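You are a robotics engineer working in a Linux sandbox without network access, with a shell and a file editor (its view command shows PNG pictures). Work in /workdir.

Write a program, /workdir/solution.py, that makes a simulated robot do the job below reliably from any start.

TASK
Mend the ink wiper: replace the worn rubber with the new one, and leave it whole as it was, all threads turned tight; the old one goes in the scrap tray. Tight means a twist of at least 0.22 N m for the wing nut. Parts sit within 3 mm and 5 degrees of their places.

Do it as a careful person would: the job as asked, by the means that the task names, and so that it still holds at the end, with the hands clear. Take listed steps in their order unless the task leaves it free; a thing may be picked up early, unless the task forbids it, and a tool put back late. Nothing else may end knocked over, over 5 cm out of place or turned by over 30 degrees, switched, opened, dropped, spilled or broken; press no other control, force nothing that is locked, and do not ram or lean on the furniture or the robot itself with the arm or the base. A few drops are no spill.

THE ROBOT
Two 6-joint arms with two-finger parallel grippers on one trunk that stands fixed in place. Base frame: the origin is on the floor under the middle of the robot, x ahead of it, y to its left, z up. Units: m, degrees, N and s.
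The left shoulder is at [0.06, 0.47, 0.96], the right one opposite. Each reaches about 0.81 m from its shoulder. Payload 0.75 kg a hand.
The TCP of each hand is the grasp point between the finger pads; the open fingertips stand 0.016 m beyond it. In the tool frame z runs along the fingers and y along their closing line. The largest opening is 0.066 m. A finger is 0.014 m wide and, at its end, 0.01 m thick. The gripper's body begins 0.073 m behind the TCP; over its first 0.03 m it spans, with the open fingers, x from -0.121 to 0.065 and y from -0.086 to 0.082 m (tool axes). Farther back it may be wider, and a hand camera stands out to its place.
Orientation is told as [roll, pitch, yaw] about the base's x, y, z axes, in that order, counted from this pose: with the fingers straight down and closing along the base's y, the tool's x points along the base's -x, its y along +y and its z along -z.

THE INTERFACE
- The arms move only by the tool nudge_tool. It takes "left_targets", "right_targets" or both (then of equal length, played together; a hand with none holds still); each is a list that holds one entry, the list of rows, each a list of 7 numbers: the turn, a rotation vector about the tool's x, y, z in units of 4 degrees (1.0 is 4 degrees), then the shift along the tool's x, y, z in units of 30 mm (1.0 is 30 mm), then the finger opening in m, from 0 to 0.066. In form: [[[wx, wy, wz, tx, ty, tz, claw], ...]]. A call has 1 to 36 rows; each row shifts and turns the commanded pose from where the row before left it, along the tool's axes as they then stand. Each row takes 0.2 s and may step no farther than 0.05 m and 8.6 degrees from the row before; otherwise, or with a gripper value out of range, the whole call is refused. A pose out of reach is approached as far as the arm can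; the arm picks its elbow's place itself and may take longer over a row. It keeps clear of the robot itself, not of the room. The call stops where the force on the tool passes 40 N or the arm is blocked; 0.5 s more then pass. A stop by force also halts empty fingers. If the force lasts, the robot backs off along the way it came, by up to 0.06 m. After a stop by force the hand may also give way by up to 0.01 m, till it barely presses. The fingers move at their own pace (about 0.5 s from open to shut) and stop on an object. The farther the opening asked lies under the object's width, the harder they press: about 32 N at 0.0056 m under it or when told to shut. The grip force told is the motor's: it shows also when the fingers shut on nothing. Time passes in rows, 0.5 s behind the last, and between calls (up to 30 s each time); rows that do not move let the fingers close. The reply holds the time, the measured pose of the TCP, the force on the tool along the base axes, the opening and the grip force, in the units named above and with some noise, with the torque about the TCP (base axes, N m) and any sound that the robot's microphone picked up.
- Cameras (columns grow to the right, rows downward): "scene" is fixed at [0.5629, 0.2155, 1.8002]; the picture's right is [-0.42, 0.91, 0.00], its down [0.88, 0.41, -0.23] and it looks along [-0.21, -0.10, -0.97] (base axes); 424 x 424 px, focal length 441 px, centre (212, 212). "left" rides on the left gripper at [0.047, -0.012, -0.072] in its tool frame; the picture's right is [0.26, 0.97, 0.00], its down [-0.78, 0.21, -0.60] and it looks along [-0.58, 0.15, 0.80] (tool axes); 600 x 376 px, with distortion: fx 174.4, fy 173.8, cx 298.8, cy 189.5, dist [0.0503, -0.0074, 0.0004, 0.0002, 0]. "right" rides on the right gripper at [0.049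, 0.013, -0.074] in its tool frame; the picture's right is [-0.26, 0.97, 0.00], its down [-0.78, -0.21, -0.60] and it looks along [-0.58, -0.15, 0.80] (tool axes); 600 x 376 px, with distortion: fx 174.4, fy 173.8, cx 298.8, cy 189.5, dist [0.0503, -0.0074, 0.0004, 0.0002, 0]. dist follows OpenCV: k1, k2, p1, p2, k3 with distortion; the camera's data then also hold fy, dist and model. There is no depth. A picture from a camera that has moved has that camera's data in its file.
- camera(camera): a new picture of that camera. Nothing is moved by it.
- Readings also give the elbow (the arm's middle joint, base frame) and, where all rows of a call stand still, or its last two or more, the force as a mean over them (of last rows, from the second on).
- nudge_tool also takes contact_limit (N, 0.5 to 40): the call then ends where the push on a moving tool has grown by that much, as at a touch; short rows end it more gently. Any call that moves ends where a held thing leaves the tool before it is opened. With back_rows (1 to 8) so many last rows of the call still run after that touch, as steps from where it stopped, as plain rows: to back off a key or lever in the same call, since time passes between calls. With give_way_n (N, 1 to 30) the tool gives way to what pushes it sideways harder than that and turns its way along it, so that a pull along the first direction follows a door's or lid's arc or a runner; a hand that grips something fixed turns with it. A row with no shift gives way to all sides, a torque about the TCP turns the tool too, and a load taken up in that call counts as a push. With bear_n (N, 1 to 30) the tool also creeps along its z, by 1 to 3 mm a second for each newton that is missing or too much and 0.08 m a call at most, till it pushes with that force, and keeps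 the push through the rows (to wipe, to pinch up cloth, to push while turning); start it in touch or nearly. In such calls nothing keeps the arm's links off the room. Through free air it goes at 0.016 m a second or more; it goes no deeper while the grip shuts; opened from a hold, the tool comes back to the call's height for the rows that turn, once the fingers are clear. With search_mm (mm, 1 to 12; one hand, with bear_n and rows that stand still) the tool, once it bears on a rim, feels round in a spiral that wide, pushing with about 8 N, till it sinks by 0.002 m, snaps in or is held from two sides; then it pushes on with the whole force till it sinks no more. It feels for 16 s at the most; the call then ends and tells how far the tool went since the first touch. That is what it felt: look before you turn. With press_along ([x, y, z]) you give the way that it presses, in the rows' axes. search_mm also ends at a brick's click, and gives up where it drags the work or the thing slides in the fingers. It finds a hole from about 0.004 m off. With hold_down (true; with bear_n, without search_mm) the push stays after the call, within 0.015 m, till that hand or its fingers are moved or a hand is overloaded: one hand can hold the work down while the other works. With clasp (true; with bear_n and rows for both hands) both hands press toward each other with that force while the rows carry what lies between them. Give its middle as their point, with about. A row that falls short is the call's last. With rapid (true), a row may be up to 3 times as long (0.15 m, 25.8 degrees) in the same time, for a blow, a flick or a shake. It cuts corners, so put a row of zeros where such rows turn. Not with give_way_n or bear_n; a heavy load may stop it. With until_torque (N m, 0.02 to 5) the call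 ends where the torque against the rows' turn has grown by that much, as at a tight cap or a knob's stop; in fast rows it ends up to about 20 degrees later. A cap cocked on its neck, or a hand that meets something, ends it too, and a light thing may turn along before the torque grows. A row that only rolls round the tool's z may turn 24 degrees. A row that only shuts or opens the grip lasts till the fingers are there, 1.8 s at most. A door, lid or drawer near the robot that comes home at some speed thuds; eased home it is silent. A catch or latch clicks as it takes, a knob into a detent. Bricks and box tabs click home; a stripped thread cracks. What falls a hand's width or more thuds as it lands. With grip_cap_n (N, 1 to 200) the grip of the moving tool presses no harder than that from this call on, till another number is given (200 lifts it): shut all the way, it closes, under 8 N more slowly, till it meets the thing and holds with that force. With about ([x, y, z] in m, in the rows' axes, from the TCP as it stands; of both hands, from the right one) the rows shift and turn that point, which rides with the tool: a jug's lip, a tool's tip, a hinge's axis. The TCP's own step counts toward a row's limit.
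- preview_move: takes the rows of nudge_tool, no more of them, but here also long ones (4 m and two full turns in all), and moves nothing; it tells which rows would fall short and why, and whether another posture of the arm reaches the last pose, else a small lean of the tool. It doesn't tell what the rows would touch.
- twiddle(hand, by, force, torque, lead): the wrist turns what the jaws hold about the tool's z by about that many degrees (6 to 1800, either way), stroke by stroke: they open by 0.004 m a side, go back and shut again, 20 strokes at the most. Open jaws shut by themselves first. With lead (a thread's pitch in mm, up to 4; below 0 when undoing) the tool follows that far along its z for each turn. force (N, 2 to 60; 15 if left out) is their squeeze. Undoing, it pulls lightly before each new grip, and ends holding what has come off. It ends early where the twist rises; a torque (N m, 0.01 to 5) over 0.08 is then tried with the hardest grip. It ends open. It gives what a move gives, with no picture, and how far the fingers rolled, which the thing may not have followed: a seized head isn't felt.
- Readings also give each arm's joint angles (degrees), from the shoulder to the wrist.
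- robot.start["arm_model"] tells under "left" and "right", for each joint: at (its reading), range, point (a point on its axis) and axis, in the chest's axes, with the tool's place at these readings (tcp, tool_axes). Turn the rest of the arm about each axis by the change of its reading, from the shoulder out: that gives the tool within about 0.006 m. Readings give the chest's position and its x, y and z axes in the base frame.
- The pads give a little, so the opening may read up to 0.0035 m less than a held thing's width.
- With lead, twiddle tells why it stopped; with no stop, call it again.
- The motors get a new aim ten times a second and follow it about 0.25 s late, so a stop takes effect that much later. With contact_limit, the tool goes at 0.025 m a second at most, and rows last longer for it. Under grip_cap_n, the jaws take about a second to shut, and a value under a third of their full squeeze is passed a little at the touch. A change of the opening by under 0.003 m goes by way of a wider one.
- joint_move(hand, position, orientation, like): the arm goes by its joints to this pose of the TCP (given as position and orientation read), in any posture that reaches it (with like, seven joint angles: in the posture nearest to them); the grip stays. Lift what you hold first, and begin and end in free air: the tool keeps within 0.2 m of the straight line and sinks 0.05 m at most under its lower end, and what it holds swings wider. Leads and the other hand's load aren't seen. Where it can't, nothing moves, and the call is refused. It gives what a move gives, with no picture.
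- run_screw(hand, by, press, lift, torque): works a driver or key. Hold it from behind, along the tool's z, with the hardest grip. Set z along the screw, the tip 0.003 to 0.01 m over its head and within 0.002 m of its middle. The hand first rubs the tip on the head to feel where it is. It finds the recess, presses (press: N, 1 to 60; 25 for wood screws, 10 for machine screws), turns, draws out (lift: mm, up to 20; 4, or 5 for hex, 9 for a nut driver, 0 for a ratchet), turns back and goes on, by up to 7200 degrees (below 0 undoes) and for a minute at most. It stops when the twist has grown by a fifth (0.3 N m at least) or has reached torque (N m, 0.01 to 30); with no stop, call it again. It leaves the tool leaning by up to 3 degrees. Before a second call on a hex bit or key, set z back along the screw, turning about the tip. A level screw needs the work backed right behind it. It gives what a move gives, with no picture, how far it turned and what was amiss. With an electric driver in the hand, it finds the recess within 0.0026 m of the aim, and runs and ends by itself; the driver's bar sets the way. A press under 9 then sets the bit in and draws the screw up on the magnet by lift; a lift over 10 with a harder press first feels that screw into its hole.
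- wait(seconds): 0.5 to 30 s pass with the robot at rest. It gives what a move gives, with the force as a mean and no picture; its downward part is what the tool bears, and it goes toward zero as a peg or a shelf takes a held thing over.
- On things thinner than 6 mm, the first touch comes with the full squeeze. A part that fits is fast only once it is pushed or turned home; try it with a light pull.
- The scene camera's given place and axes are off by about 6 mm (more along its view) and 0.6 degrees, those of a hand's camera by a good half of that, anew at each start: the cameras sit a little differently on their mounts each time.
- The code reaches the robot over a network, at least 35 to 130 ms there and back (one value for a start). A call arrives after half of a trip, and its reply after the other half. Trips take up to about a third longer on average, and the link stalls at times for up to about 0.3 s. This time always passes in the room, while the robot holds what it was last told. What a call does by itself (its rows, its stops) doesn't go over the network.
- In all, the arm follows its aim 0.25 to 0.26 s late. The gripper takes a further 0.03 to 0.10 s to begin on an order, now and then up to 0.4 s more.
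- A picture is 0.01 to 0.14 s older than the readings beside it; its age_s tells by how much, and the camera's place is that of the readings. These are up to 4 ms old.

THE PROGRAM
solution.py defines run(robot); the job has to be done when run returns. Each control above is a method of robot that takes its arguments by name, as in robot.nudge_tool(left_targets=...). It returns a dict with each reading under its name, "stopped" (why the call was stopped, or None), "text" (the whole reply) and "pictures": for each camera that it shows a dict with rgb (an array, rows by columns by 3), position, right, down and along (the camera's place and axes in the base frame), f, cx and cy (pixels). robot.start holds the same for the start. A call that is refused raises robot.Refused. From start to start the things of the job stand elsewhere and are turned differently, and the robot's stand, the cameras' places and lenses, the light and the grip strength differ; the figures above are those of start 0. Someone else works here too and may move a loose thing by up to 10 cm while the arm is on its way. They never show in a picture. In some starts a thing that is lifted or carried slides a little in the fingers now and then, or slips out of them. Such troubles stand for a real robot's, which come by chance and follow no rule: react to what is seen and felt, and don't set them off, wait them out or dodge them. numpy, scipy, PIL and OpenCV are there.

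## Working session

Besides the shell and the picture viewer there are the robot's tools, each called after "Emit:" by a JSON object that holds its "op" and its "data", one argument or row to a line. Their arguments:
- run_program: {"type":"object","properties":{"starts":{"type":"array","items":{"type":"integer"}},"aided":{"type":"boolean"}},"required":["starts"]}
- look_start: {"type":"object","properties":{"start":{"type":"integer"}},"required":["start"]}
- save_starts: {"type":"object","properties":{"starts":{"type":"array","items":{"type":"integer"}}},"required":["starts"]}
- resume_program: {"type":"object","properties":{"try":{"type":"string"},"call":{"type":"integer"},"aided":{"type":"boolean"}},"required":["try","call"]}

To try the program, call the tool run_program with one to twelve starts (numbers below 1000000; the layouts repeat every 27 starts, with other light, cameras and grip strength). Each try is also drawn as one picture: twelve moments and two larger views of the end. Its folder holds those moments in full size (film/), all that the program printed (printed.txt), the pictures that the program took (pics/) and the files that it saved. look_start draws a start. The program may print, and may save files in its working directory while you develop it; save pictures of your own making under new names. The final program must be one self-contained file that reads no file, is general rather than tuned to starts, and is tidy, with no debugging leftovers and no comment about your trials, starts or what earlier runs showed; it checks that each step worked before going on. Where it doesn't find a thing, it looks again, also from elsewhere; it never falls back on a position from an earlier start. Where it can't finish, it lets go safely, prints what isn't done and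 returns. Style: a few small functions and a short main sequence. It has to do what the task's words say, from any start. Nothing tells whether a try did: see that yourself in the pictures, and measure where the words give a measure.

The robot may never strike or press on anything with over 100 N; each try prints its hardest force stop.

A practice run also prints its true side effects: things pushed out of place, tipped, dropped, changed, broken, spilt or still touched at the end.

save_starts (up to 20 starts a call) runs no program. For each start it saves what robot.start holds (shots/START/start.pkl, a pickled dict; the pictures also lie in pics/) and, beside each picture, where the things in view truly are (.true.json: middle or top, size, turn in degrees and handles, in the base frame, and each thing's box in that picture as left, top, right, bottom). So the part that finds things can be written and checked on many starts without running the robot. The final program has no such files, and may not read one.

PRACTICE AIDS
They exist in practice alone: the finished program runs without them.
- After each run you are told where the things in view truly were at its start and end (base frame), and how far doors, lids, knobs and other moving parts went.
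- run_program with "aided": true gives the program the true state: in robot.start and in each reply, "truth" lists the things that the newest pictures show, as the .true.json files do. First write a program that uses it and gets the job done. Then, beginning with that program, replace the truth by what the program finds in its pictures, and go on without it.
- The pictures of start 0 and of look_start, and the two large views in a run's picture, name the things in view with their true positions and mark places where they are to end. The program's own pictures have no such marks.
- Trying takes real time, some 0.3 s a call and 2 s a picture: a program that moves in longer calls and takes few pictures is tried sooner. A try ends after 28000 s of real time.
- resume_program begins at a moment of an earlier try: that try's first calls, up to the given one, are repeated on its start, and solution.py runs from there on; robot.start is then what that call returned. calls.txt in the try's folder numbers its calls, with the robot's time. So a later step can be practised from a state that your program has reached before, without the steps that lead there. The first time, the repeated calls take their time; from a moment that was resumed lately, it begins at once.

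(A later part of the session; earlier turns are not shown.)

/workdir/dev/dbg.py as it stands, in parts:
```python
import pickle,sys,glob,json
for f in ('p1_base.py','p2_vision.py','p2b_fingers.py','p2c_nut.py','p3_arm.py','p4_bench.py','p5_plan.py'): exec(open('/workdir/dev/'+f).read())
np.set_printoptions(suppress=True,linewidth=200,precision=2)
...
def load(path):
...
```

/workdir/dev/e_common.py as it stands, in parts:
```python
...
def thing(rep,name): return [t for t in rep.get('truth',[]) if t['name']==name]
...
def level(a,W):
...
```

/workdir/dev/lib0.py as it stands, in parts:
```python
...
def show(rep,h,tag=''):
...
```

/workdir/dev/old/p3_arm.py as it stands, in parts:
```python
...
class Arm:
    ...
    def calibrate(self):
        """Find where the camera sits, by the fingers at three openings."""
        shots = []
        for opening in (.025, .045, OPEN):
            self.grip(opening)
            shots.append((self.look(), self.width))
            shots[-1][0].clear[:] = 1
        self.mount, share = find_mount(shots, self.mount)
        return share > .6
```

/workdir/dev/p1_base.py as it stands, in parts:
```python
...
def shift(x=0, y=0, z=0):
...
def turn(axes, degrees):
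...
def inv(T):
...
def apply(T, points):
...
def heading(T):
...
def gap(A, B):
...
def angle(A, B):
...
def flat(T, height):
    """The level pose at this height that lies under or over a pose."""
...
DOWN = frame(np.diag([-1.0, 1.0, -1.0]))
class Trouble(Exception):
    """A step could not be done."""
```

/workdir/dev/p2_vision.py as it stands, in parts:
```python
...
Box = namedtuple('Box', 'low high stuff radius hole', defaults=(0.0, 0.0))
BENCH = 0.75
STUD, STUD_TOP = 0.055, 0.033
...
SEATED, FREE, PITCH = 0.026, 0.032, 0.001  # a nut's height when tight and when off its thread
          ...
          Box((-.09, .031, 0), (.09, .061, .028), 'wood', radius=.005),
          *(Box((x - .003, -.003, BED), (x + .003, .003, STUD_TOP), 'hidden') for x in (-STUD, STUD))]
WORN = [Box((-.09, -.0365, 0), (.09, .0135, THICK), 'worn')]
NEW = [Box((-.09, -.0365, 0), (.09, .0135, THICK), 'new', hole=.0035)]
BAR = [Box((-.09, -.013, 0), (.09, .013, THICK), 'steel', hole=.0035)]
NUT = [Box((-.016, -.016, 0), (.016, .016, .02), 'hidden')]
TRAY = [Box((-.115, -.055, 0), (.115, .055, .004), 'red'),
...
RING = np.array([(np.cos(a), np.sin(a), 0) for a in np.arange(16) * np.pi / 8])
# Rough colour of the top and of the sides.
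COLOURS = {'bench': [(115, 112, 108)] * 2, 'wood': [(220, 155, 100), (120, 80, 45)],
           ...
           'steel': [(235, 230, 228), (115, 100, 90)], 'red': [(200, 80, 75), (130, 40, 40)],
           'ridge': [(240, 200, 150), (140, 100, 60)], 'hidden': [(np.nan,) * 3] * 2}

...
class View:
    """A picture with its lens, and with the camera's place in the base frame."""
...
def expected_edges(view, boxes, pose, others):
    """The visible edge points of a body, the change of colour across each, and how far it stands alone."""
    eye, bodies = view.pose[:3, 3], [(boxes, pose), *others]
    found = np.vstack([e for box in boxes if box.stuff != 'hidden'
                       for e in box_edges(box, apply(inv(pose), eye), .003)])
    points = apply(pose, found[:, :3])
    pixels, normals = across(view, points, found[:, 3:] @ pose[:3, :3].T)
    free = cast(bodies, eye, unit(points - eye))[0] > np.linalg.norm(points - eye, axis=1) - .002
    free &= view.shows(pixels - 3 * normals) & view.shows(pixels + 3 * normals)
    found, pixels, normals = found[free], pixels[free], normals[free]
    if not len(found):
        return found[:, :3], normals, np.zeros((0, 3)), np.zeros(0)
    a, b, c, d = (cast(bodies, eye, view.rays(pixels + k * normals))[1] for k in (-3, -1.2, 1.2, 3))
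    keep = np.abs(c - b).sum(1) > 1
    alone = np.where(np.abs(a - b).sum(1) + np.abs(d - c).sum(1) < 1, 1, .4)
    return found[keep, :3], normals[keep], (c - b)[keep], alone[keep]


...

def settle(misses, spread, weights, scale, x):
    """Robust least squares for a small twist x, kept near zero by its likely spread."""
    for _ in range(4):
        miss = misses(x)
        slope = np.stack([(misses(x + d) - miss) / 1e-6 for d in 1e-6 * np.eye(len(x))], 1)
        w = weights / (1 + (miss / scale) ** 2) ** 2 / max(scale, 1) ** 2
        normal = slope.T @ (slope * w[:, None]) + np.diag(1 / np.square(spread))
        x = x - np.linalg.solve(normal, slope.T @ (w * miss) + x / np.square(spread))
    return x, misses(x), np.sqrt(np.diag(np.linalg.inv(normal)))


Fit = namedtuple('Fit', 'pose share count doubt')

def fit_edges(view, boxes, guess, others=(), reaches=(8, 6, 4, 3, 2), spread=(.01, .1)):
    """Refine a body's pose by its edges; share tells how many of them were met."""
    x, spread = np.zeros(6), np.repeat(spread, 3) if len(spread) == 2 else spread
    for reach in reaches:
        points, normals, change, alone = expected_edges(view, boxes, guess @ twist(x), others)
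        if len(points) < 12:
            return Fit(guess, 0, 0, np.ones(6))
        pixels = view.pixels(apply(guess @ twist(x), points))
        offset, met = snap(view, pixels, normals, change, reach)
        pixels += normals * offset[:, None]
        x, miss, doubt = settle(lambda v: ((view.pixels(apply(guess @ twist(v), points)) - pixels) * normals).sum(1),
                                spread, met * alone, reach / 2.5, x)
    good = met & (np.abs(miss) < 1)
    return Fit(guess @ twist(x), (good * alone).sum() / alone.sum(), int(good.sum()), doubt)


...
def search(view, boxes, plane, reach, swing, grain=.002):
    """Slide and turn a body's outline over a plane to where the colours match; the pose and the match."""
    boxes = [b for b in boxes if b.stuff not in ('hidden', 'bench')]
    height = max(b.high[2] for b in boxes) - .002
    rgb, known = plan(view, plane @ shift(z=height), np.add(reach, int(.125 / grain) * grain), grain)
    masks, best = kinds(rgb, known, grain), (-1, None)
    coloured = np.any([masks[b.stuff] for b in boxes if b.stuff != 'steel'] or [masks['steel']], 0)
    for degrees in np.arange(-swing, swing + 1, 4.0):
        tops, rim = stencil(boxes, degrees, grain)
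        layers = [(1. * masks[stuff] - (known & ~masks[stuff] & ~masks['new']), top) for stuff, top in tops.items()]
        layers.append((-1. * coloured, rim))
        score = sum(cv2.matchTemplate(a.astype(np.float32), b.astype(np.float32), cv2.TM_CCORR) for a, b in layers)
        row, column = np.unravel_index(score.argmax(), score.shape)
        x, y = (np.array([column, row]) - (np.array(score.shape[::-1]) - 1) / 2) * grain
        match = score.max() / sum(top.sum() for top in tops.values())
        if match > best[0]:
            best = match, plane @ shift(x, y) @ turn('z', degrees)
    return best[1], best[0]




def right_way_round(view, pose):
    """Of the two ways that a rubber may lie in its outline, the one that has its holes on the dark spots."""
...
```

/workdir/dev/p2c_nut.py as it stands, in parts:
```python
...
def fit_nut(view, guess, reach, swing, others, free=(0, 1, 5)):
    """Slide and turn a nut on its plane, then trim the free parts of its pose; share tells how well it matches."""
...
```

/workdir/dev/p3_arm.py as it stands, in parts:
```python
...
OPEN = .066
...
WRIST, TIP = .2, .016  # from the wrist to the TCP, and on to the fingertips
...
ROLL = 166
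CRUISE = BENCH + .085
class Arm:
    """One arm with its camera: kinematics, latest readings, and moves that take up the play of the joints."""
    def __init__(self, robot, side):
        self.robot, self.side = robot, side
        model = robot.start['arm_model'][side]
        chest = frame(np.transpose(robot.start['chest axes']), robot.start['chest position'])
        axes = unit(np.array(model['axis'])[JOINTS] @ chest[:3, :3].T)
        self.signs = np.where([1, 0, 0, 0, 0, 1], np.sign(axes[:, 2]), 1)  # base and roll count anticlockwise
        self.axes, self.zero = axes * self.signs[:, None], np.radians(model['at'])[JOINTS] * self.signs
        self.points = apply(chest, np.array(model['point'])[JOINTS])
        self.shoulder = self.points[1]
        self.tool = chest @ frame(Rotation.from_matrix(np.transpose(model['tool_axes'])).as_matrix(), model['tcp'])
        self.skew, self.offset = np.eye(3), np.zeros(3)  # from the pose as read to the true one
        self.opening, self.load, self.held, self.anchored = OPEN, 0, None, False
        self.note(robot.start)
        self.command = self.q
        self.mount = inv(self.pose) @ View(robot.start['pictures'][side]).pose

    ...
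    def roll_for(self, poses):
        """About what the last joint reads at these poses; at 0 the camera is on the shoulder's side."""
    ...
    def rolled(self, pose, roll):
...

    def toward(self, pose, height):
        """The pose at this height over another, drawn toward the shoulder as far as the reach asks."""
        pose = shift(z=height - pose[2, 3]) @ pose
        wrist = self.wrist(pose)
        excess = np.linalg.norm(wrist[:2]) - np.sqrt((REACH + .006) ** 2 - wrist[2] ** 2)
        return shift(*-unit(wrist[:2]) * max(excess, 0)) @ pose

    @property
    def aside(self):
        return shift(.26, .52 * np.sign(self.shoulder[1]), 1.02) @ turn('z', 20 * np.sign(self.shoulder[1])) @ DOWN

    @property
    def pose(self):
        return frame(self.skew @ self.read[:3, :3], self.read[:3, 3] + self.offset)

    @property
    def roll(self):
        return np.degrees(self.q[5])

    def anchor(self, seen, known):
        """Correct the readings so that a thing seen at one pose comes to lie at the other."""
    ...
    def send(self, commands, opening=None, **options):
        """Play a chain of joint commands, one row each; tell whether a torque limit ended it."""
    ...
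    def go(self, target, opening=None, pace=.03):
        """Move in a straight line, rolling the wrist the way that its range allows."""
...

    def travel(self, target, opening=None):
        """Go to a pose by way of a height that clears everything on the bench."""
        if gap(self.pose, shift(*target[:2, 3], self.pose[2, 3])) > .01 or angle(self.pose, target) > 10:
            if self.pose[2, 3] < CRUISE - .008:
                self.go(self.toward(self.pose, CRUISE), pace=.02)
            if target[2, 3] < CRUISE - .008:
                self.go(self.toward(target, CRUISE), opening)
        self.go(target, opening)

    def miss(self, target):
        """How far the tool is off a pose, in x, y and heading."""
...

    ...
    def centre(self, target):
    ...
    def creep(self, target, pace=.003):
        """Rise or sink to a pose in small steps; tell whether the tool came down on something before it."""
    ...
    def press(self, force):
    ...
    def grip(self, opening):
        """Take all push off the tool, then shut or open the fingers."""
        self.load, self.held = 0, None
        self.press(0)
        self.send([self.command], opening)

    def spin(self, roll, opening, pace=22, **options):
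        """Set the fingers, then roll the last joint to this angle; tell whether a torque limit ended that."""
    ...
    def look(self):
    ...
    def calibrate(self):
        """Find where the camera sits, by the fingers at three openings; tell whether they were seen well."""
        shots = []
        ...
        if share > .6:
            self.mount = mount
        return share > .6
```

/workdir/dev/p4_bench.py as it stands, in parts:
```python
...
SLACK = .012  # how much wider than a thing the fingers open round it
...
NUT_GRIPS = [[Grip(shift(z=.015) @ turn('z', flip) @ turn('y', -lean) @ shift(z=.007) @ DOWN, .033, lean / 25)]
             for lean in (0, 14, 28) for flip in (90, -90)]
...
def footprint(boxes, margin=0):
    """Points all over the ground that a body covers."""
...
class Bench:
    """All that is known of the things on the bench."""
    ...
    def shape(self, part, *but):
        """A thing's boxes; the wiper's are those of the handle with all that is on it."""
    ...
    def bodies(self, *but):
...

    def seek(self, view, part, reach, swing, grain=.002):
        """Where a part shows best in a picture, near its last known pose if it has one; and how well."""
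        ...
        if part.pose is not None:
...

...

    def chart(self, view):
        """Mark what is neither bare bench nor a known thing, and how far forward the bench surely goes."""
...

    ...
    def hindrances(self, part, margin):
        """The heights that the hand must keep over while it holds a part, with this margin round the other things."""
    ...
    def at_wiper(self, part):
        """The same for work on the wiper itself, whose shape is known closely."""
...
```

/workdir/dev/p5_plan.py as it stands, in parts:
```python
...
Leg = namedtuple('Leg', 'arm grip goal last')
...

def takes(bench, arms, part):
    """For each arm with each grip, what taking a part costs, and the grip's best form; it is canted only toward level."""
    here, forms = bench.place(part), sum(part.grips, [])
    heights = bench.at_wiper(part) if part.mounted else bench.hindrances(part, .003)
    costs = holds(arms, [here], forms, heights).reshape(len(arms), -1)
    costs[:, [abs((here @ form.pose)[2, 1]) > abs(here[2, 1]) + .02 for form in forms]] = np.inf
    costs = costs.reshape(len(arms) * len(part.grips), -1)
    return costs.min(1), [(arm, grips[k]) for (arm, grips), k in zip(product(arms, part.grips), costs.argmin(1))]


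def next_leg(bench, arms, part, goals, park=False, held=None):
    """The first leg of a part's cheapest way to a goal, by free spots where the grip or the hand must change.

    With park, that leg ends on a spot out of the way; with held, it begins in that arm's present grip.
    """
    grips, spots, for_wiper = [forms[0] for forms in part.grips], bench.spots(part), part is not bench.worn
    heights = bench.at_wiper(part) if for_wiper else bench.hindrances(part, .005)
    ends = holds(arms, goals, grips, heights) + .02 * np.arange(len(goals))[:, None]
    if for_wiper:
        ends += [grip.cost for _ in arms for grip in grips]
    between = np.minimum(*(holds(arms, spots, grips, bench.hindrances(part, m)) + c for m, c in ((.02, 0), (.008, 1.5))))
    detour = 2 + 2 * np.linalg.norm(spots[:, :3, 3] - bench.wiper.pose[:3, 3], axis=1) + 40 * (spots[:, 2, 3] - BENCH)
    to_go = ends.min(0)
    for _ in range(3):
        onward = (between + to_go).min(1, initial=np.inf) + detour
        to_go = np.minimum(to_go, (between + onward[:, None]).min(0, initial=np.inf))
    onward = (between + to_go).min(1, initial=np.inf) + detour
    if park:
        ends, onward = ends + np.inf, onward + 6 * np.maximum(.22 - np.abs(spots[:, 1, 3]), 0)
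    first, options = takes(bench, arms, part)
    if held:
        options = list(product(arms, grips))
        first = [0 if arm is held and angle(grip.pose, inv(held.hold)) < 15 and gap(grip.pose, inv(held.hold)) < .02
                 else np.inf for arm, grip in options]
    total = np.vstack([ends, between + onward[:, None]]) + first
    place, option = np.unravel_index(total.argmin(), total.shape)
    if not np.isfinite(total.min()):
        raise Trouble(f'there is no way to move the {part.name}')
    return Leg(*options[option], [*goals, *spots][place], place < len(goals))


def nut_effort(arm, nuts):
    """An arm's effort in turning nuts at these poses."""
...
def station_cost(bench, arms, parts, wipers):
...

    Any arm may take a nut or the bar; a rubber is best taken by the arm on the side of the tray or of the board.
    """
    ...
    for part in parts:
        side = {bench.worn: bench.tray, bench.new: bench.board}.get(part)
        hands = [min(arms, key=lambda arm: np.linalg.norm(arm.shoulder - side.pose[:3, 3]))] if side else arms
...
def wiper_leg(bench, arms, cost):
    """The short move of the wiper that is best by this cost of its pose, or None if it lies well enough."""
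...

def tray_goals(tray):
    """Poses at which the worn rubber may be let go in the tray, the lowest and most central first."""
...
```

```bash
cd /workdir/dev; cp p2_vision.py p3_arm.py p4_bench.py p5_plan.py old/; python - <<'E'
def sub(f,*pairs):
    s=open(f).read()
    for a,b in pairs:
        assert a in s,(f,a)
        s=s.replace(a,b)
    open(f,'w').write(s)
sub('p2_vision.py',
 ("NUT = [Box((-.016, -.016, 0), (.016, .016, .02), 'hidden')]","NUT = [Box((-.016, -.016, 0), (.016, .016, .02), 'nut')]"),
 ("(x + .003, .003, STUD_TOP), 'hidden')","(x + .003, .003, STUD_TOP), 'stud')"),
 ("# Rough colour of the top and of the sides.","UNDRAWN = ('stud', 'nut')  # their boxes only hide what is behind them\n# Rough colour of the top and of the sides."),
 ("'hidden': [(np.nan,) * 3] * 2}","'stud': [(np.nan,) * 3] * 2, 'nut': [(200, np.nan, 40)] * 2}"),
 ("if box.stuff != 'hidden'","if box.stuff not in UNDRAWN"),
 ("if b.stuff not in ('hidden', 'bench')]","if b.stuff not in (*UNDRAWN, 'bench')]"),
 ("def settle(misses, spread, weights","def settle(misses, scatter, weights"),("its likely spread","its likely scatter"),
 ("np.square(spread)","np.square(scatter)"),
 ("reaches=(8, 6, 4, 3, 2), spread=(.01, .1)):","scatter=(.01, .01, .01, .1, .1, .1)):"),
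 ("    x, spread = np.zeros(6), np.repeat(spread, 3) if len(spread) == 2 else spread\n    for reach in reaches:","    x = np.zeros(6)\n    for reach in (8, 8, 6, 4, 3, 2, 2):"),
 ("                                spread, met","                                scatter, met"),
 ("best[0]\n\n\n\n\n","best[0]\n\n\n"))
sub('p3_arm.py',
 ("        self.opening, self.load, self.held, self.anchored = OPEN, 0, None, False\n",
  "        self.opening, self.anchored, self.calibrated = OPEN, False, False\n        self.held, self.hold = None, None  # what the fingers hold, and its pose in the tool frame\n"),
 ("    @property\n    def roll(self):","    @property\n    def load(self):\n        return self.held.weight if self.held else 0\n\n    @property\n    def roll(self):"),
 ("        self.load, self.held = 0, None\n","        self.held = None\n"),
 ("    def miss(self, target):",'''    def aim(self, goal):
        """The tool's pose that puts what it holds at a level goal, leaning as it does now."""
        held = self.pose @ self.hold
        return goal @ inv(flat(held, held[2, 3])) @ self.pose

    def miss(self, target):'''),
 ("    def travel(self, target, opening=None):","    def travel(self, target, opening=None, height=CRUISE):"),
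 ("""            if self.pose[2, 3] < CRUISE - .008:
                self.go(self.toward(self.pose, CRUISE), pace=.02)
            if target[2, 3] < CRUISE - .008:
                self.go(self.toward(target, CRUISE), opening)""","""            if self.pose[2, 3] < height - .008:
                self.go(self.toward(self.pose, height), pace=.02)
            if target[2, 3] < height - .008:
                self.go(self.toward(target, height), opening)"""),
 ('''at three openings; tell whether they were seen well."""''','''at three openings."""'''),
 ("            self.mount = mount\n        return share > .6","            self.mount, self.calibrated = mount, True"))
s=open('p4_bench.py').read()
a=s.index("    def seek("); b=s.index("    def chart(")
s=s[:a]+'''    def seek(self, view, part, reach, swing, grain=.002, height=None):
        """Where a part shows best in a picture, near its last known pose if it has one; and how well."""
        plane = shift(.45, 0, BENCH + .012 * (part is self.new))
        if part.pose is not None:
            plane = flat(part.pose, height or part.pose[2, 3])
        if part.boxes is NUT:
            return fit_nut(view, plane, reach, min(swing, 90), self.bodies(part))[:2]
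        pose, match = search(view, self.shape(part), plane, reach, swing, grain)
        return right_way_round(view, pose) if part.boxes is NEW else pose, match

    def update(self, view, parts):
        """Bring these things' poses up to date from a wide picture; return those that it does not show."""
        missing = []
        for part in parts:
            faint = part is self.board or part.boxes is NUT
            still = 0 if part.pose is None else self.seek(view, part, .016, 4)[1]
            if still < (.25 if faint else .6):
                pose, match = self.seek(view, part, (.24, .5) if part.pose is None else .15, 180, .004)
                if match > max(still + .2, .15 if part is self.board else .35):
                    part.pose = pose
                    part.pose = self.seek(view, part, .008, 4)[0]
                else:
                    missing.append(part)
        return missing

    def locate(self, view, part, others):
        """A thing's exact pose in a near picture, sought first close to where it was and then farther round."""
        best, boxes = Fit(part.pose, 0, 0, None), self.shape(part)
        heights = [BENCH] if part.seat is None else [part.pose[2, 3], BENCH, BENCH + .012, BENCH + .026]
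        for (reach, swing), height in product(((.025, 12), (.14, 180)), heights):
            if boxes is NUT:
                fits = [fit_nut(view, flat(part.pose, height), reach, 90, others)]
            else:
                found = self.seek(view, part, reach, swing, reach / 70 + .0016, height)[0]
                tilts = (0, 16, -16) if part.seat is not None and best.share < .7 else (0,)
                fits = [fit_edges(view, boxes, guess, others) for guess in [part.pose] + [found @ turn('x', a) for a in tilts]]
            best = max(best, *fits, key=lambda fit: fit.share * fit.count)
            if best.share > (.45 if boxes is NUT else .7) and best.count > 40:
                return best.pose
        if best.share < (.35 if boxes is NUT else .5) or best.count < 40:
            raise Trouble(f'the {part.name} is not where it was')
        return best.pose

'''+s[b:]
open('p4_bench.py','w').write(s)
s=open('p5_plan.py').read()
a=s.index("def takes("); b=s.index("def nut_effort")
s=s[:a]+'''def takes(bench, arms, part):
    """For each arm with each grip, what taking a part costs, and the grip's best form; it is canted only toward level."""
    here, forms = bench.place(part), sum(part.grips, [])
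    heights = bench.at_wiper(part) if part.mounted else bench.hindrances(part, .003)
    heights[heights < here[2, 3] - .001] = 0
    costs = holds(arms, [here], forms, heights).reshape(len(arms), -1)
    costs[:, [abs((here @ form.pose)[2, 1]) > abs(here[2, 1]) + .02 for form in forms]] = np.inf
    costs = costs.reshape(len(arms) * len(part.grips), -1)
    return costs.min(1), [(arm, grips[k]) for (arm, grips), k in zip(product(arms, part.grips), costs.argmin(1))]


def tray_goals(tray):
    """Poses at which the worn rubber may be let go in the tray, the lowest and most central first."""
    places = sorted(product((0, .012, -.012), (0, .007, -.007), (0, 6, -6), (0, 180)), key=lambda p: np.count_nonzero(p[:3]))
    return [tray @ shift(x, y, z) @ turn('z', a + b) @ shift(*-footprint(WORN).mean(0))
            for z in (.008, .018, .028) for x, y, a, b in places]


def endings(bench, arms, part, grips):
    """Where a part is to end, and what it costs to bring it there with each arm and grip."""
    if part is bench.worn:
        goals = tray_goals(bench.tray.pose)
        return goals, holds(arms, goals, grips, bench.hindrances(part, .005)) + .02 * np.arange(len(goals))[:, None]
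    goals = [bench.wiper.pose @ part.seat @ turn('z', a) for a in ((0, 90) if part.boxes is NUT else (0,))]
    costs = np.array([grip.cost for _ in arms for grip in grips])
    if part.boxes is NUT:
        costs[costs > .3] = np.inf
    return goals, holds(arms, goals, grips, bench.at_wiper(part)) + costs


def next_leg(bench, arms, part, park=False):
    """The first leg of a part's cheapest way to its end, by free spots where the grip or the hand must change.

    With park, that leg ends on a spot out of the way. If a hand holds the part, it begins in that grip.
    """
    grips, spots = [forms[0] for forms in part.grips], bench.spots(part)
    holder = next((arm for arm in arms if arm.held is part), None)
    if holder:
        grips.append(present_grip(holder))
        options = list(product(arms, grips))
        first = [0 if arm is holder and grip is grips[-1] else np.inf for arm, grip in options]
    else:
        first, options = takes(bench, arms, part)
    goals, ends = endings(bench, arms, part, grips)
    between = np.minimum(*(holds(arms, spots, grips, bench.hindrances(part, m)) + c for m, c in ((.02, 0), (.008, 1.5))))
    detour = 2 + 2 * np.linalg.norm(spots[:, :3, 3] - bench.wiper.pose[:3, 3], axis=1) + 40 * (spots[:, 2, 3] - BENCH)
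    to_go = ends.min(0)
    for _ in range(3):
        onward = (between + to_go).min(1, initial=np.inf) + detour
        to_go = np.minimum(to_go, (between + onward[:, None]).min(0, initial=np.inf))
    onward = (between + to_go).min(1, initial=np.inf) + detour
    if park:
        ends, onward = ends + np.inf, np.minimum(onward, 15 + detour) + 6 * np.maximum(.22 - np.abs(spots[:, 1, 3]), 0)
    total = np.vstack([ends, between + onward[:, None]]) + first
    if not np.isfinite(total.min()):
        raise Trouble(f'there is no way to move the {part.name}')
    place, option = np.unravel_index(total.argmin(), total.shape)
    return Leg(*options[option], [*goals, *spots][place], place < len(goals))


def present_grip(arm):
    """The grip that an arm has on its part; the fingertips are taken to lie no lower than planned."""
    pose = inv(arm.hold)
    like = min((forms[0] for forms in arm.held.grips), key=lambda grip: gap(grip.pose, pose) + angle(grip.pose, pose) / 900)
    pose[2, 3] = max(pose[2, 3], like.pose[2, 3])
    return like._replace(pose=pose)


'''+s[b:s.index("def tray_goals")].rstrip()+'\n'
s=s.replace("{bench.worn: bench.tray, bench.new: bench.board}","{bench.worn: bench.tray, bench.new: bench.new}").replace("on the side of the tray or of the board.","on the side of where it goes or comes from.")
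open('p5_plan.py','w').write(s)
E
cat > p6_job.py <<'E'
# ---------------------------------------------------------------- looking at things and moving them


class Hands:
    """The two arms at the bench."""

    def __init__(self, robot):
        self.robot, self.bench = robot, Bench()
        self.arms = [Arm(robot, side) for side in ('left', 'right')]

    @property
    def holder(self):
        return next((arm for arm in self.arms if arm.held), None)

    def retire(self, *but):
        """Take the empty hands out of the way."""
        for arm in self.arms:
            if arm not in but and not arm.held and gap(arm.pose, arm.aside) > .05:
                if arm.pose[2, 3] < CRUISE + .02:
                    arm.go(arm.toward(arm.pose, CRUISE + .04), pace=.02)
                arm.go(arm.aside, pace=.04)

    def survey(self, *sought):
        """Look over the whole bench; what is sought and does not show there is looked for with the hands' cameras."""
        bench = self.bench
        self.retire()
        view = View(self.robot.camera(camera='scene')['pictures']['scene'])
        missing = bench.update(view, [part for part in bench.parts if not part.mounted and not self.holds(part)])
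        missing = [part for part in missing if part in sought]
        for across, arm in product((.15, .38), self.arms):
            if missing and not self.holder:
                self.retire(arm)
                arm.go(arm.rolled(shift(.32, across * np.sign(arm.shoulder[1]), BENCH + .2) @ DOWN, 0), OPEN)
                missing = bench.update(arm.look(), missing)
        for part in missing:
            if part.pose is None:
                raise Trouble(f'the {part.name} was not found')
        bench.chart(view)

    def holds(self, part):
        return any(arm.held is part for arm in self.arms)

    def overlook(self, arm, part):
        """Bring a hand to where its camera has a good view of a thing."""
        self.retire(arm)
        place = self.bench.place(part)
        pose = arm.rolled(shift(*place[:3, 3]) @ DOWN, 0) @ shift(x=.02)
        arm.travel(arm.toward(pose, BENCH + .11), OPEN)

    def use(self, arm):
        """Clear the way for an arm; before its first work, true up its camera and its readings at the wiper."""
        self.retire(arm)
        if not arm.anchored:
            self.overlook(arm, self.bench.wiper)
            arm.calibrate()
            known = self.bench.wiper.pose
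            seen = self.bench.locate(arm.look(), self.bench.wiper, self.bench.bodies(self.bench.wiper))
            arm.anchor(seen, known if gap(seen, known) < .035 and angle(seen, known) < 12 else flat(seen, BENCH))
            arm.anchored = True

    def others(self, arm, part):
        """What may hide a part from a hand's camera."""
        held = [(self.bench.shape(arm.held), arm.pose @ arm.hold)] if arm.held and arm.held is not part else []
        return self.bench.bodies(part, arm.held) + held

    def inspect(self, arm, part, view=None):
        """Find a thing, or the wiper if it is on it, with a hand's camera; the wiper also tells what is level."""
        view, wiper = view or arm.look(), self.bench.wiper
        part = wiper if part.mounted else part
        part.pose = seen = self.bench.locate(view, part, self.others(arm, part))
        if part is wiper and angle(seen, flat(seen, BENCH)) < 6:
            wiper.pose = flat(seen, BENCH)
            arm.anchor(seen, wiper.pose)
            view.pose = arm.pose @ arm.mount
        return view

    def regard(self, arm, view):
        """See how the held part lies in the fingers."""
        part, guess, others = arm.held, arm.pose @ arm.hold, self.others(arm, arm.held)
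        if part.boxes is NUT:
            fit = fit_nut(view, guess, .004, 20, others)
        else:
            fits = (fit_edges(view, self.bench.shape(part), guess @ shift(x), others, (.006, .002, .003, .04, .1, .02))
                    for x in (0, .008, -.008))
            fit = max(fits, key=lambda f: f.share * f.count)
        if fit.share < (.3 if part.boxes is NUT else .45):
            raise Trouble(f'the {part.name} does not sit in the fingers as it should')
        arm.hold = inv(arm.pose) @ fit.pose

    def close_on(self, arm, part, width):
        """Shut the fingers on a part and check by their opening that they have it."""
        hold = inv(arm.pose) @ self.bench.place(part)
        arm.grip(0)
        if not width - .0045 < arm.width < width + .003:
            raise Trouble(f'the fingers did not close on the {part.name}')
        arm.held, arm.hold = part, hold

    def let_go(self, arm):
        """Open the fingers from what they hold, and rise from it."""
        part = arm.held
        part.pose = arm.pose @ arm.hold
        arm.grip(min(arm.width + SLACK + .002, OPEN))
        arm.creep(shift(z=.016) @ arm.pose, .004)
        arm.go(arm.toward(arm.pose, arm.pose[2, 3] + .045), pace=.02)

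    def take(self, arm, part, grip):
        """Pick a part up in this grip; give up if it turns out to lie elsewhere than was planned for."""
        self.use(arm)
        planned = self.bench.place(part)
        for height in (.06, .022):
            target = self.bench.place(part) @ grip.pose
            arm.travel(arm.toward(target, target[2, 3] + height), min(grip.width + SLACK, OPEN))
            self.inspect(arm, part)
            if gap(planned, self.bench.place(part)) > .012 or angle(planned, self.bench.place(part)) > 12:
                return
        target = self.bench.place(part) @ grip.pose
        arm.centre(target)
        if part.boxes is NUT:
            target = self.feel_ground(arm, part, grip)
        elif arm.creep(target) and arm.pose[2, 3] > target[2, 3] + .004:
            raise Trouble(f'the fingers met something over the {part.name}')
        arm.centre(target)
        self.close_on(arm, part, grip.width)
        self.lift(arm, STUD_TOP - part.seat[2, 3] + .006 if part.mounted else .01)

    def feel_ground(self, arm, nut, grip):
        """Touch what a loose nut stands on, so that a last look from there tells exactly where to grip."""
        ground = nut.pose[2, 3]
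        if arm.creep(shift(z=-.014) @ nut.pose @ grip.pose):
            tip = apply(arm.pose, (0, 0, TIP))[2]
            if abs(ground - tip) > .008:
                raise Trouble('the fingers met something beside the wing nut')
            arm.offset[2] += ground - tip
        arm.creep(shift(z=.004) @ arm.pose)
        nut.pose = fit_nut(arm.look(), nut.pose, .005, 20, self.bench.bodies(nut)).pose
        return nut.pose @ grip.pose

    def lift(self, arm, height):
        """Draw the held part straight up, then look at how it lies in the fingers."""
        part = arm.held
        was_mounted, part.mounted, part.pose = part.mounted, False, self.bench.place(part)
        arm.creep(shift(z=height) @ arm.pose)
        view = self.inspect(arm, self.bench.wiper) if was_mounted else arm.look()
        self.regard(arm, view)

    def lay(self, arm, goal, depth=.012):
        """Set the held part down at a pose: it sinks till it touches, or by this depth beyond the pose."""
        part, target = arm.held, goal @ inv(arm.hold)
        arm.travel(arm.toward(target, target[2, 3] + .012))
        if arm.creep(shift(z=-depth) @ arm.aim(goal)) and (arm.pose @ arm.hold)[2, 3] > goal[2, 3] + .012:
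            raise Trouble(f'the {part.name} met something on its way down')
        self.let_go(arm)
        part.pose = flat(part.pose, goal[2, 3])
        self.inspect(arm, part)

    def scrap(self, arm):
        """Lay the worn rubber in the tray, after a look at that, and see that it lies inside."""
        bench, part = self.bench, arm.held
        arm.travel(arm.toward(next_leg(bench, self.arms, part).goal @ inv(arm.hold), CRUISE + .02))
        self.regard(arm, self.inspect(arm, bench.tray))
        bench.tray.pose = flat(bench.tray.pose, BENCH)
        leg = next_leg(bench, self.arms, part)
        target = leg.goal @ inv(arm.hold)
        if leg.last:
            arm.travel(arm.toward(target, max(target[2, 3] + .03, BENCH + .06)))
            arm.creep(arm.aim(leg.goal), .004)
            self.let_go(arm)
            part.pose = flat(part.pose, BENCH + .004)
            self.inspect(arm, part)

    def line_up(self, arm, goal, heights):
        """Come down over a pose on the wiper in steps, with a look at the wiper and the held part at each."""
        for height in heights:
            target = shift(z=height) @ self.bench.wiper.pose @ goal @ inv(arm.hold)
            if height > .015:
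                arm.travel(arm.toward(target, target[2, 3]))
            else:
                arm.creep(arm.aim(shift(z=height) @ self.bench.wiper.pose @ goal), .004)
            self.regard(arm, self.inspect(arm, self.bench.wiper))
        arm.centre(arm.aim(self.bench.wiper.pose @ goal))

    def seat(self, arm):
        """Slip the held strip over the studs and down to its seat."""
        part, wiper = arm.held, self.bench.wiper
        above = shift(z=STUD_TOP)
        self.line_up(arm, above, (.045, .02, .008))
        for x, y in ((0, 0), (0, 0), (1, 0), (-1, 0), (0, 1), (0, -1), (2, 0), (-2, 0)):
            self.line_up(arm, shift(x / 1000, y / 1000) @ above, (.003,))
            arm.creep(arm.aim(wiper.pose @ shift(x / 1000, y / 1000, -.003) @ part.seat), .002)
            if (arm.pose @ arm.hold)[2, 3] < BENCH + part.seat[2, 3] + .004:
                self.let_go(arm)
                return self.check_seat(arm, part)
        raise Trouble(f'the {part.name} does not go over the studs')

    def check_seat(self, arm, part):
        """See whether a loose strip near the wiper lies on its seat."""
        bench = self.bench
        view = self.inspect(arm, part)
        part.mounted = near(part.pose, bench.wiper.pose @ part.seat, .012, 8)
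        if part.mounted:
            seen = inv(arm.pose) @ part.pose
            self.inspect(arm, bench.wiper, view)
            part.pose = arm.pose @ seen
            part.mounted = near(part.pose, bench.place(part), .003, 5)

    def examine(self, part):
        """Look closely at a part with the nearer hand."""
        arm = min(self.arms, key=lambda a: np.linalg.norm(a.shoulder - self.bench.place(part)[:3, 3]))
        self.use(arm)
        self.overlook(arm, part)
        if part.mounted or part.seat is None or part.boxes is NUT:
            self.inspect(arm, part)
        else:
            self.check_seat(arm, part)

    def shift_wiper(self, cost):
        """Carry the wiper to where this cost of its pose is low, if it does not lie well enough."""
        wiper = self.bench.wiper
        for _ in range(4):
            if not wiper_leg(self.bench, self.arms, cost):
                return
            self.examine(wiper)
            if leg := wiper_leg(self.bench, self.arms, cost):
                self.take(leg.arm, wiper, leg.grip)
            if self.holds(wiper):
                target = leg.goal @ inv(leg.arm.hold)
                leg.arm.go(leg.arm.toward(target, target[2, 3] + .014), pace=.012)
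                self.lay(leg.arm, leg.goal)


def near(A, B, distance, degrees):
    return gap(A, B) < distance and angle(A, B) < degrees
E
cat > p7_nuts.py <<'E'
# ---------------------------------------------------------------- the wing nuts

WINGS, AROUND = .0335, .046  # across the wing tips, and the opening that passes round them
HUB = .0092


class Job(Hands):
    """The steps of the repair."""

    def size_up(self, arm, nut, doubt):
        """See how a nut on its stud points and how high it stands; within the doubt, the counted height holds."""
        view, bench = self.inspect(arm, nut), self.bench
        fit = fit_nut(view, bench.place(nut), 0, 90, bench.bodies(nut), free=(2, 5))
        if fit.share < .3:
            nut.pose, nut.mounted = flat(fit.pose, BENCH), False
            raise Trouble('a wing nut is not on its stud')
        seat = inv(bench.wiper.pose) @ fit.pose
        height = np.clip(nut.seat[2, 3], seat[2, 3] - doubt, seat[2, 3] + doubt)
        nut.seat = flat(seat, max(height, SEATED))

    def over_nut(self, arm, nut, sense, across=0):
        """The tool's pose on a nut's wings that leaves the most roll in this sense; +1 undoes."""
        poses = [self.bench.place(nut) @ turn('z', across) @ grip.pose for grip, in NUT_GRIPS[:2]]
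        return min((p for p in poses if abs(arm.roll_for(p)) < ROLL - 3), key=lambda p: sense * arm.roll_for(p))

    def approach(self, nut, sense):
        """Bring the open fingers of the better arm down round a nut on its stud."""
        self.examine(nut)
        arm = min(self.arms, key=lambda a: nut_effort(a, self.bench.place(nut)))
        if np.isinf(nut_effort(arm, self.bench.place(nut))):
            raise Trouble('a wing nut is out of reach')
        self.use(arm)
        target = arm.rolled(self.over_nut(arm, nut, sense), 0)
        for height in (.045, .024):
            arm.travel(arm.toward(target, target[2, 3] + height), AROUND, target[2, 3] + height)
            self.size_up(arm, nut, .002)
            target = self.over_nut(arm, nut, sense)
        arm.centre(target)
        if arm.creep(target):
            raise Trouble('the fingers met something over a wing nut')
        return arm

    def stroke(self, arm, nut, sense, press, look, **options):
        """Grip a nut by its wing tips and give it up to half a turn; tell whether the torque limit ended that."""
        arm.spin(arm.roll + arm.roll_for(self.over_nut(arm, nut, sense)) - arm.roll_for(arm.pose), AROUND)
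        if look:
            self.size_up(arm, nut, .001)
        target = self.over_nut(arm, nut, sense)
        if abs(target[2, 3] - arm.pose[2, 3]) > .0015:
            arm.creep(target)
        arm.centre(target)
        self.close_on(arm, nut, WINGS)
        return self.wind(arm, nut, np.clip(arm.roll + 180 * sense, -160, 160), press, **options)

    def wind(self, arm, nut, end, press, **options):
        """Roll the held nut on its thread, pressing the wiper down, and keep count of its height."""
        start = arm.roll
        if press:
            arm.press(press)
        stopped = arm.spin(end, 0, **options)
        nut.seat = shift(z=PITCH * (arm.roll - start) / 360) @ nut.seat @ turn('z', arm.roll - start)
        return stopped

    def comes_off(self, arm, nut):
        """Try whether the held nut lifts off its stud; if the wiper comes along, set it down again."""
        start = arm.pose
        arm.creep(shift(z=.008) @ start)
        nut.mounted = False
        self.inspect(arm, self.bench.wiper)
        nut.pose = arm.pose @ arm.hold
        nut.mounted = (inv(self.bench.wiper.pose) @ nut.pose)[2, 3] < FREE + .004
        if nut.mounted:
            arm.creep(shift(z=-.008) @ arm.pose)
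            nut.seat = flat(nut.seat, FREE - .001)
        return not nut.mounted

    def unscrew(self, nut):
        """Turn a nut till it comes off in the fingers."""
        arm = self.approach(nut, 1)
        for count in range(30):
            self.stroke(arm, nut, 1, 10 * (nut.seat[2, 3] < SEATED + .0004), count % 3 == 1)
            if nut.seat[2, 3] > FREE + .0003:
                arm.hold[2, 3] -= .0005
                if self.comes_off(arm, nut):
                    return self.lift(arm, .006)
            arm.grip(AROUND)
        raise Trouble('a wing nut does not come off')

    def start_nut(self, arm):
        """Set the held nut on its stud and give it a first long turn."""
        nut, wiper = arm.held, self.bench.wiper
        stud = shift(nut.seat[0, 3], 0, FREE)
        stud = inv(wiper.pose) @ arm.rolled(wiper.pose @ stud @ inv(arm.hold), 150) @ arm.hold
        stud = shift(nut.seat[0, 3], 0, FREE) @ turn('z', heading(stud))
        self.line_up(arm, stud, (.04, .012))
        for _ in range(4):
            self.line_up(arm, stud, (.004,))
            arm.creep(arm.aim(wiper.pose @ stud @ shift(z=-.005)), .002)
            self.regard(arm, self.inspect(arm, wiper))
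            if np.abs(arm.miss(arm.aim(wiper.pose @ stud))[:2]).max() < .001:
                break
        nut.seat, nut.mounted = stud, True
        self.wind(arm, nut, -160, 4, pace=12)
        arm.grip(AROUND)
        return arm

    def run_down(self, arm, nut):
        """Turn a nut down its stud till it meets the bar."""
        for count in range(24):
            late = nut.seat[2, 3] < SEATED + .0017
            stopped = self.stroke(arm, nut, -1, 9 if nut.seat[2, 3] < FREE - .002 else 4, count % 2 == 0,
                                  pace=7 if late else 22, until_torque=.12)
            arm.grip(AROUND)
            if stopped and nut.seat[2, 3] < SEATED + .002:
                return
        raise Trouble('a wing nut does not run down its thread')

    def tighten(self, arm, nut):
        """Grip a nut across its wings, lean on its hub, and turn till the wrist's give shows ample torque."""
        nut.seat = flat(nut.seat, SEATED)
        arm.creep(shift(z=.008) @ self.over_nut(arm, nut, -1)[:, :] @ inv(self.over_nut(arm, nut, -1)) @ arm.pose)
        arm.spin(arm.roll + arm.roll_for(self.over_nut(arm, nut, -1, 90)) - arm.roll_for(arm.pose), AROUND)
        self.size_up(arm, nut, .002)
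        target = self.over_nut(arm, nut, -1, 90)
        arm.centre(target)
        arm.grip(.01)
        arm.creep(target, .002)
        self.close_on(arm, nut, .005)
        arm.press(17)
        for _ in range(30):
            arm.send([arm.command - np.radians([0, 0, 0, 0, 0, 2])])
            if arm.roll - np.degrees(arm.command[5]) > 2.4:
                break
        else:
            raise Trouble('a wing nut does not get tight')
        arm.spin(np.degrees(arm.command[5]) - 8, 0, pace=3)
        self.let_go(arm)
        nut.tight = True
E
```

```text
(no output)
```

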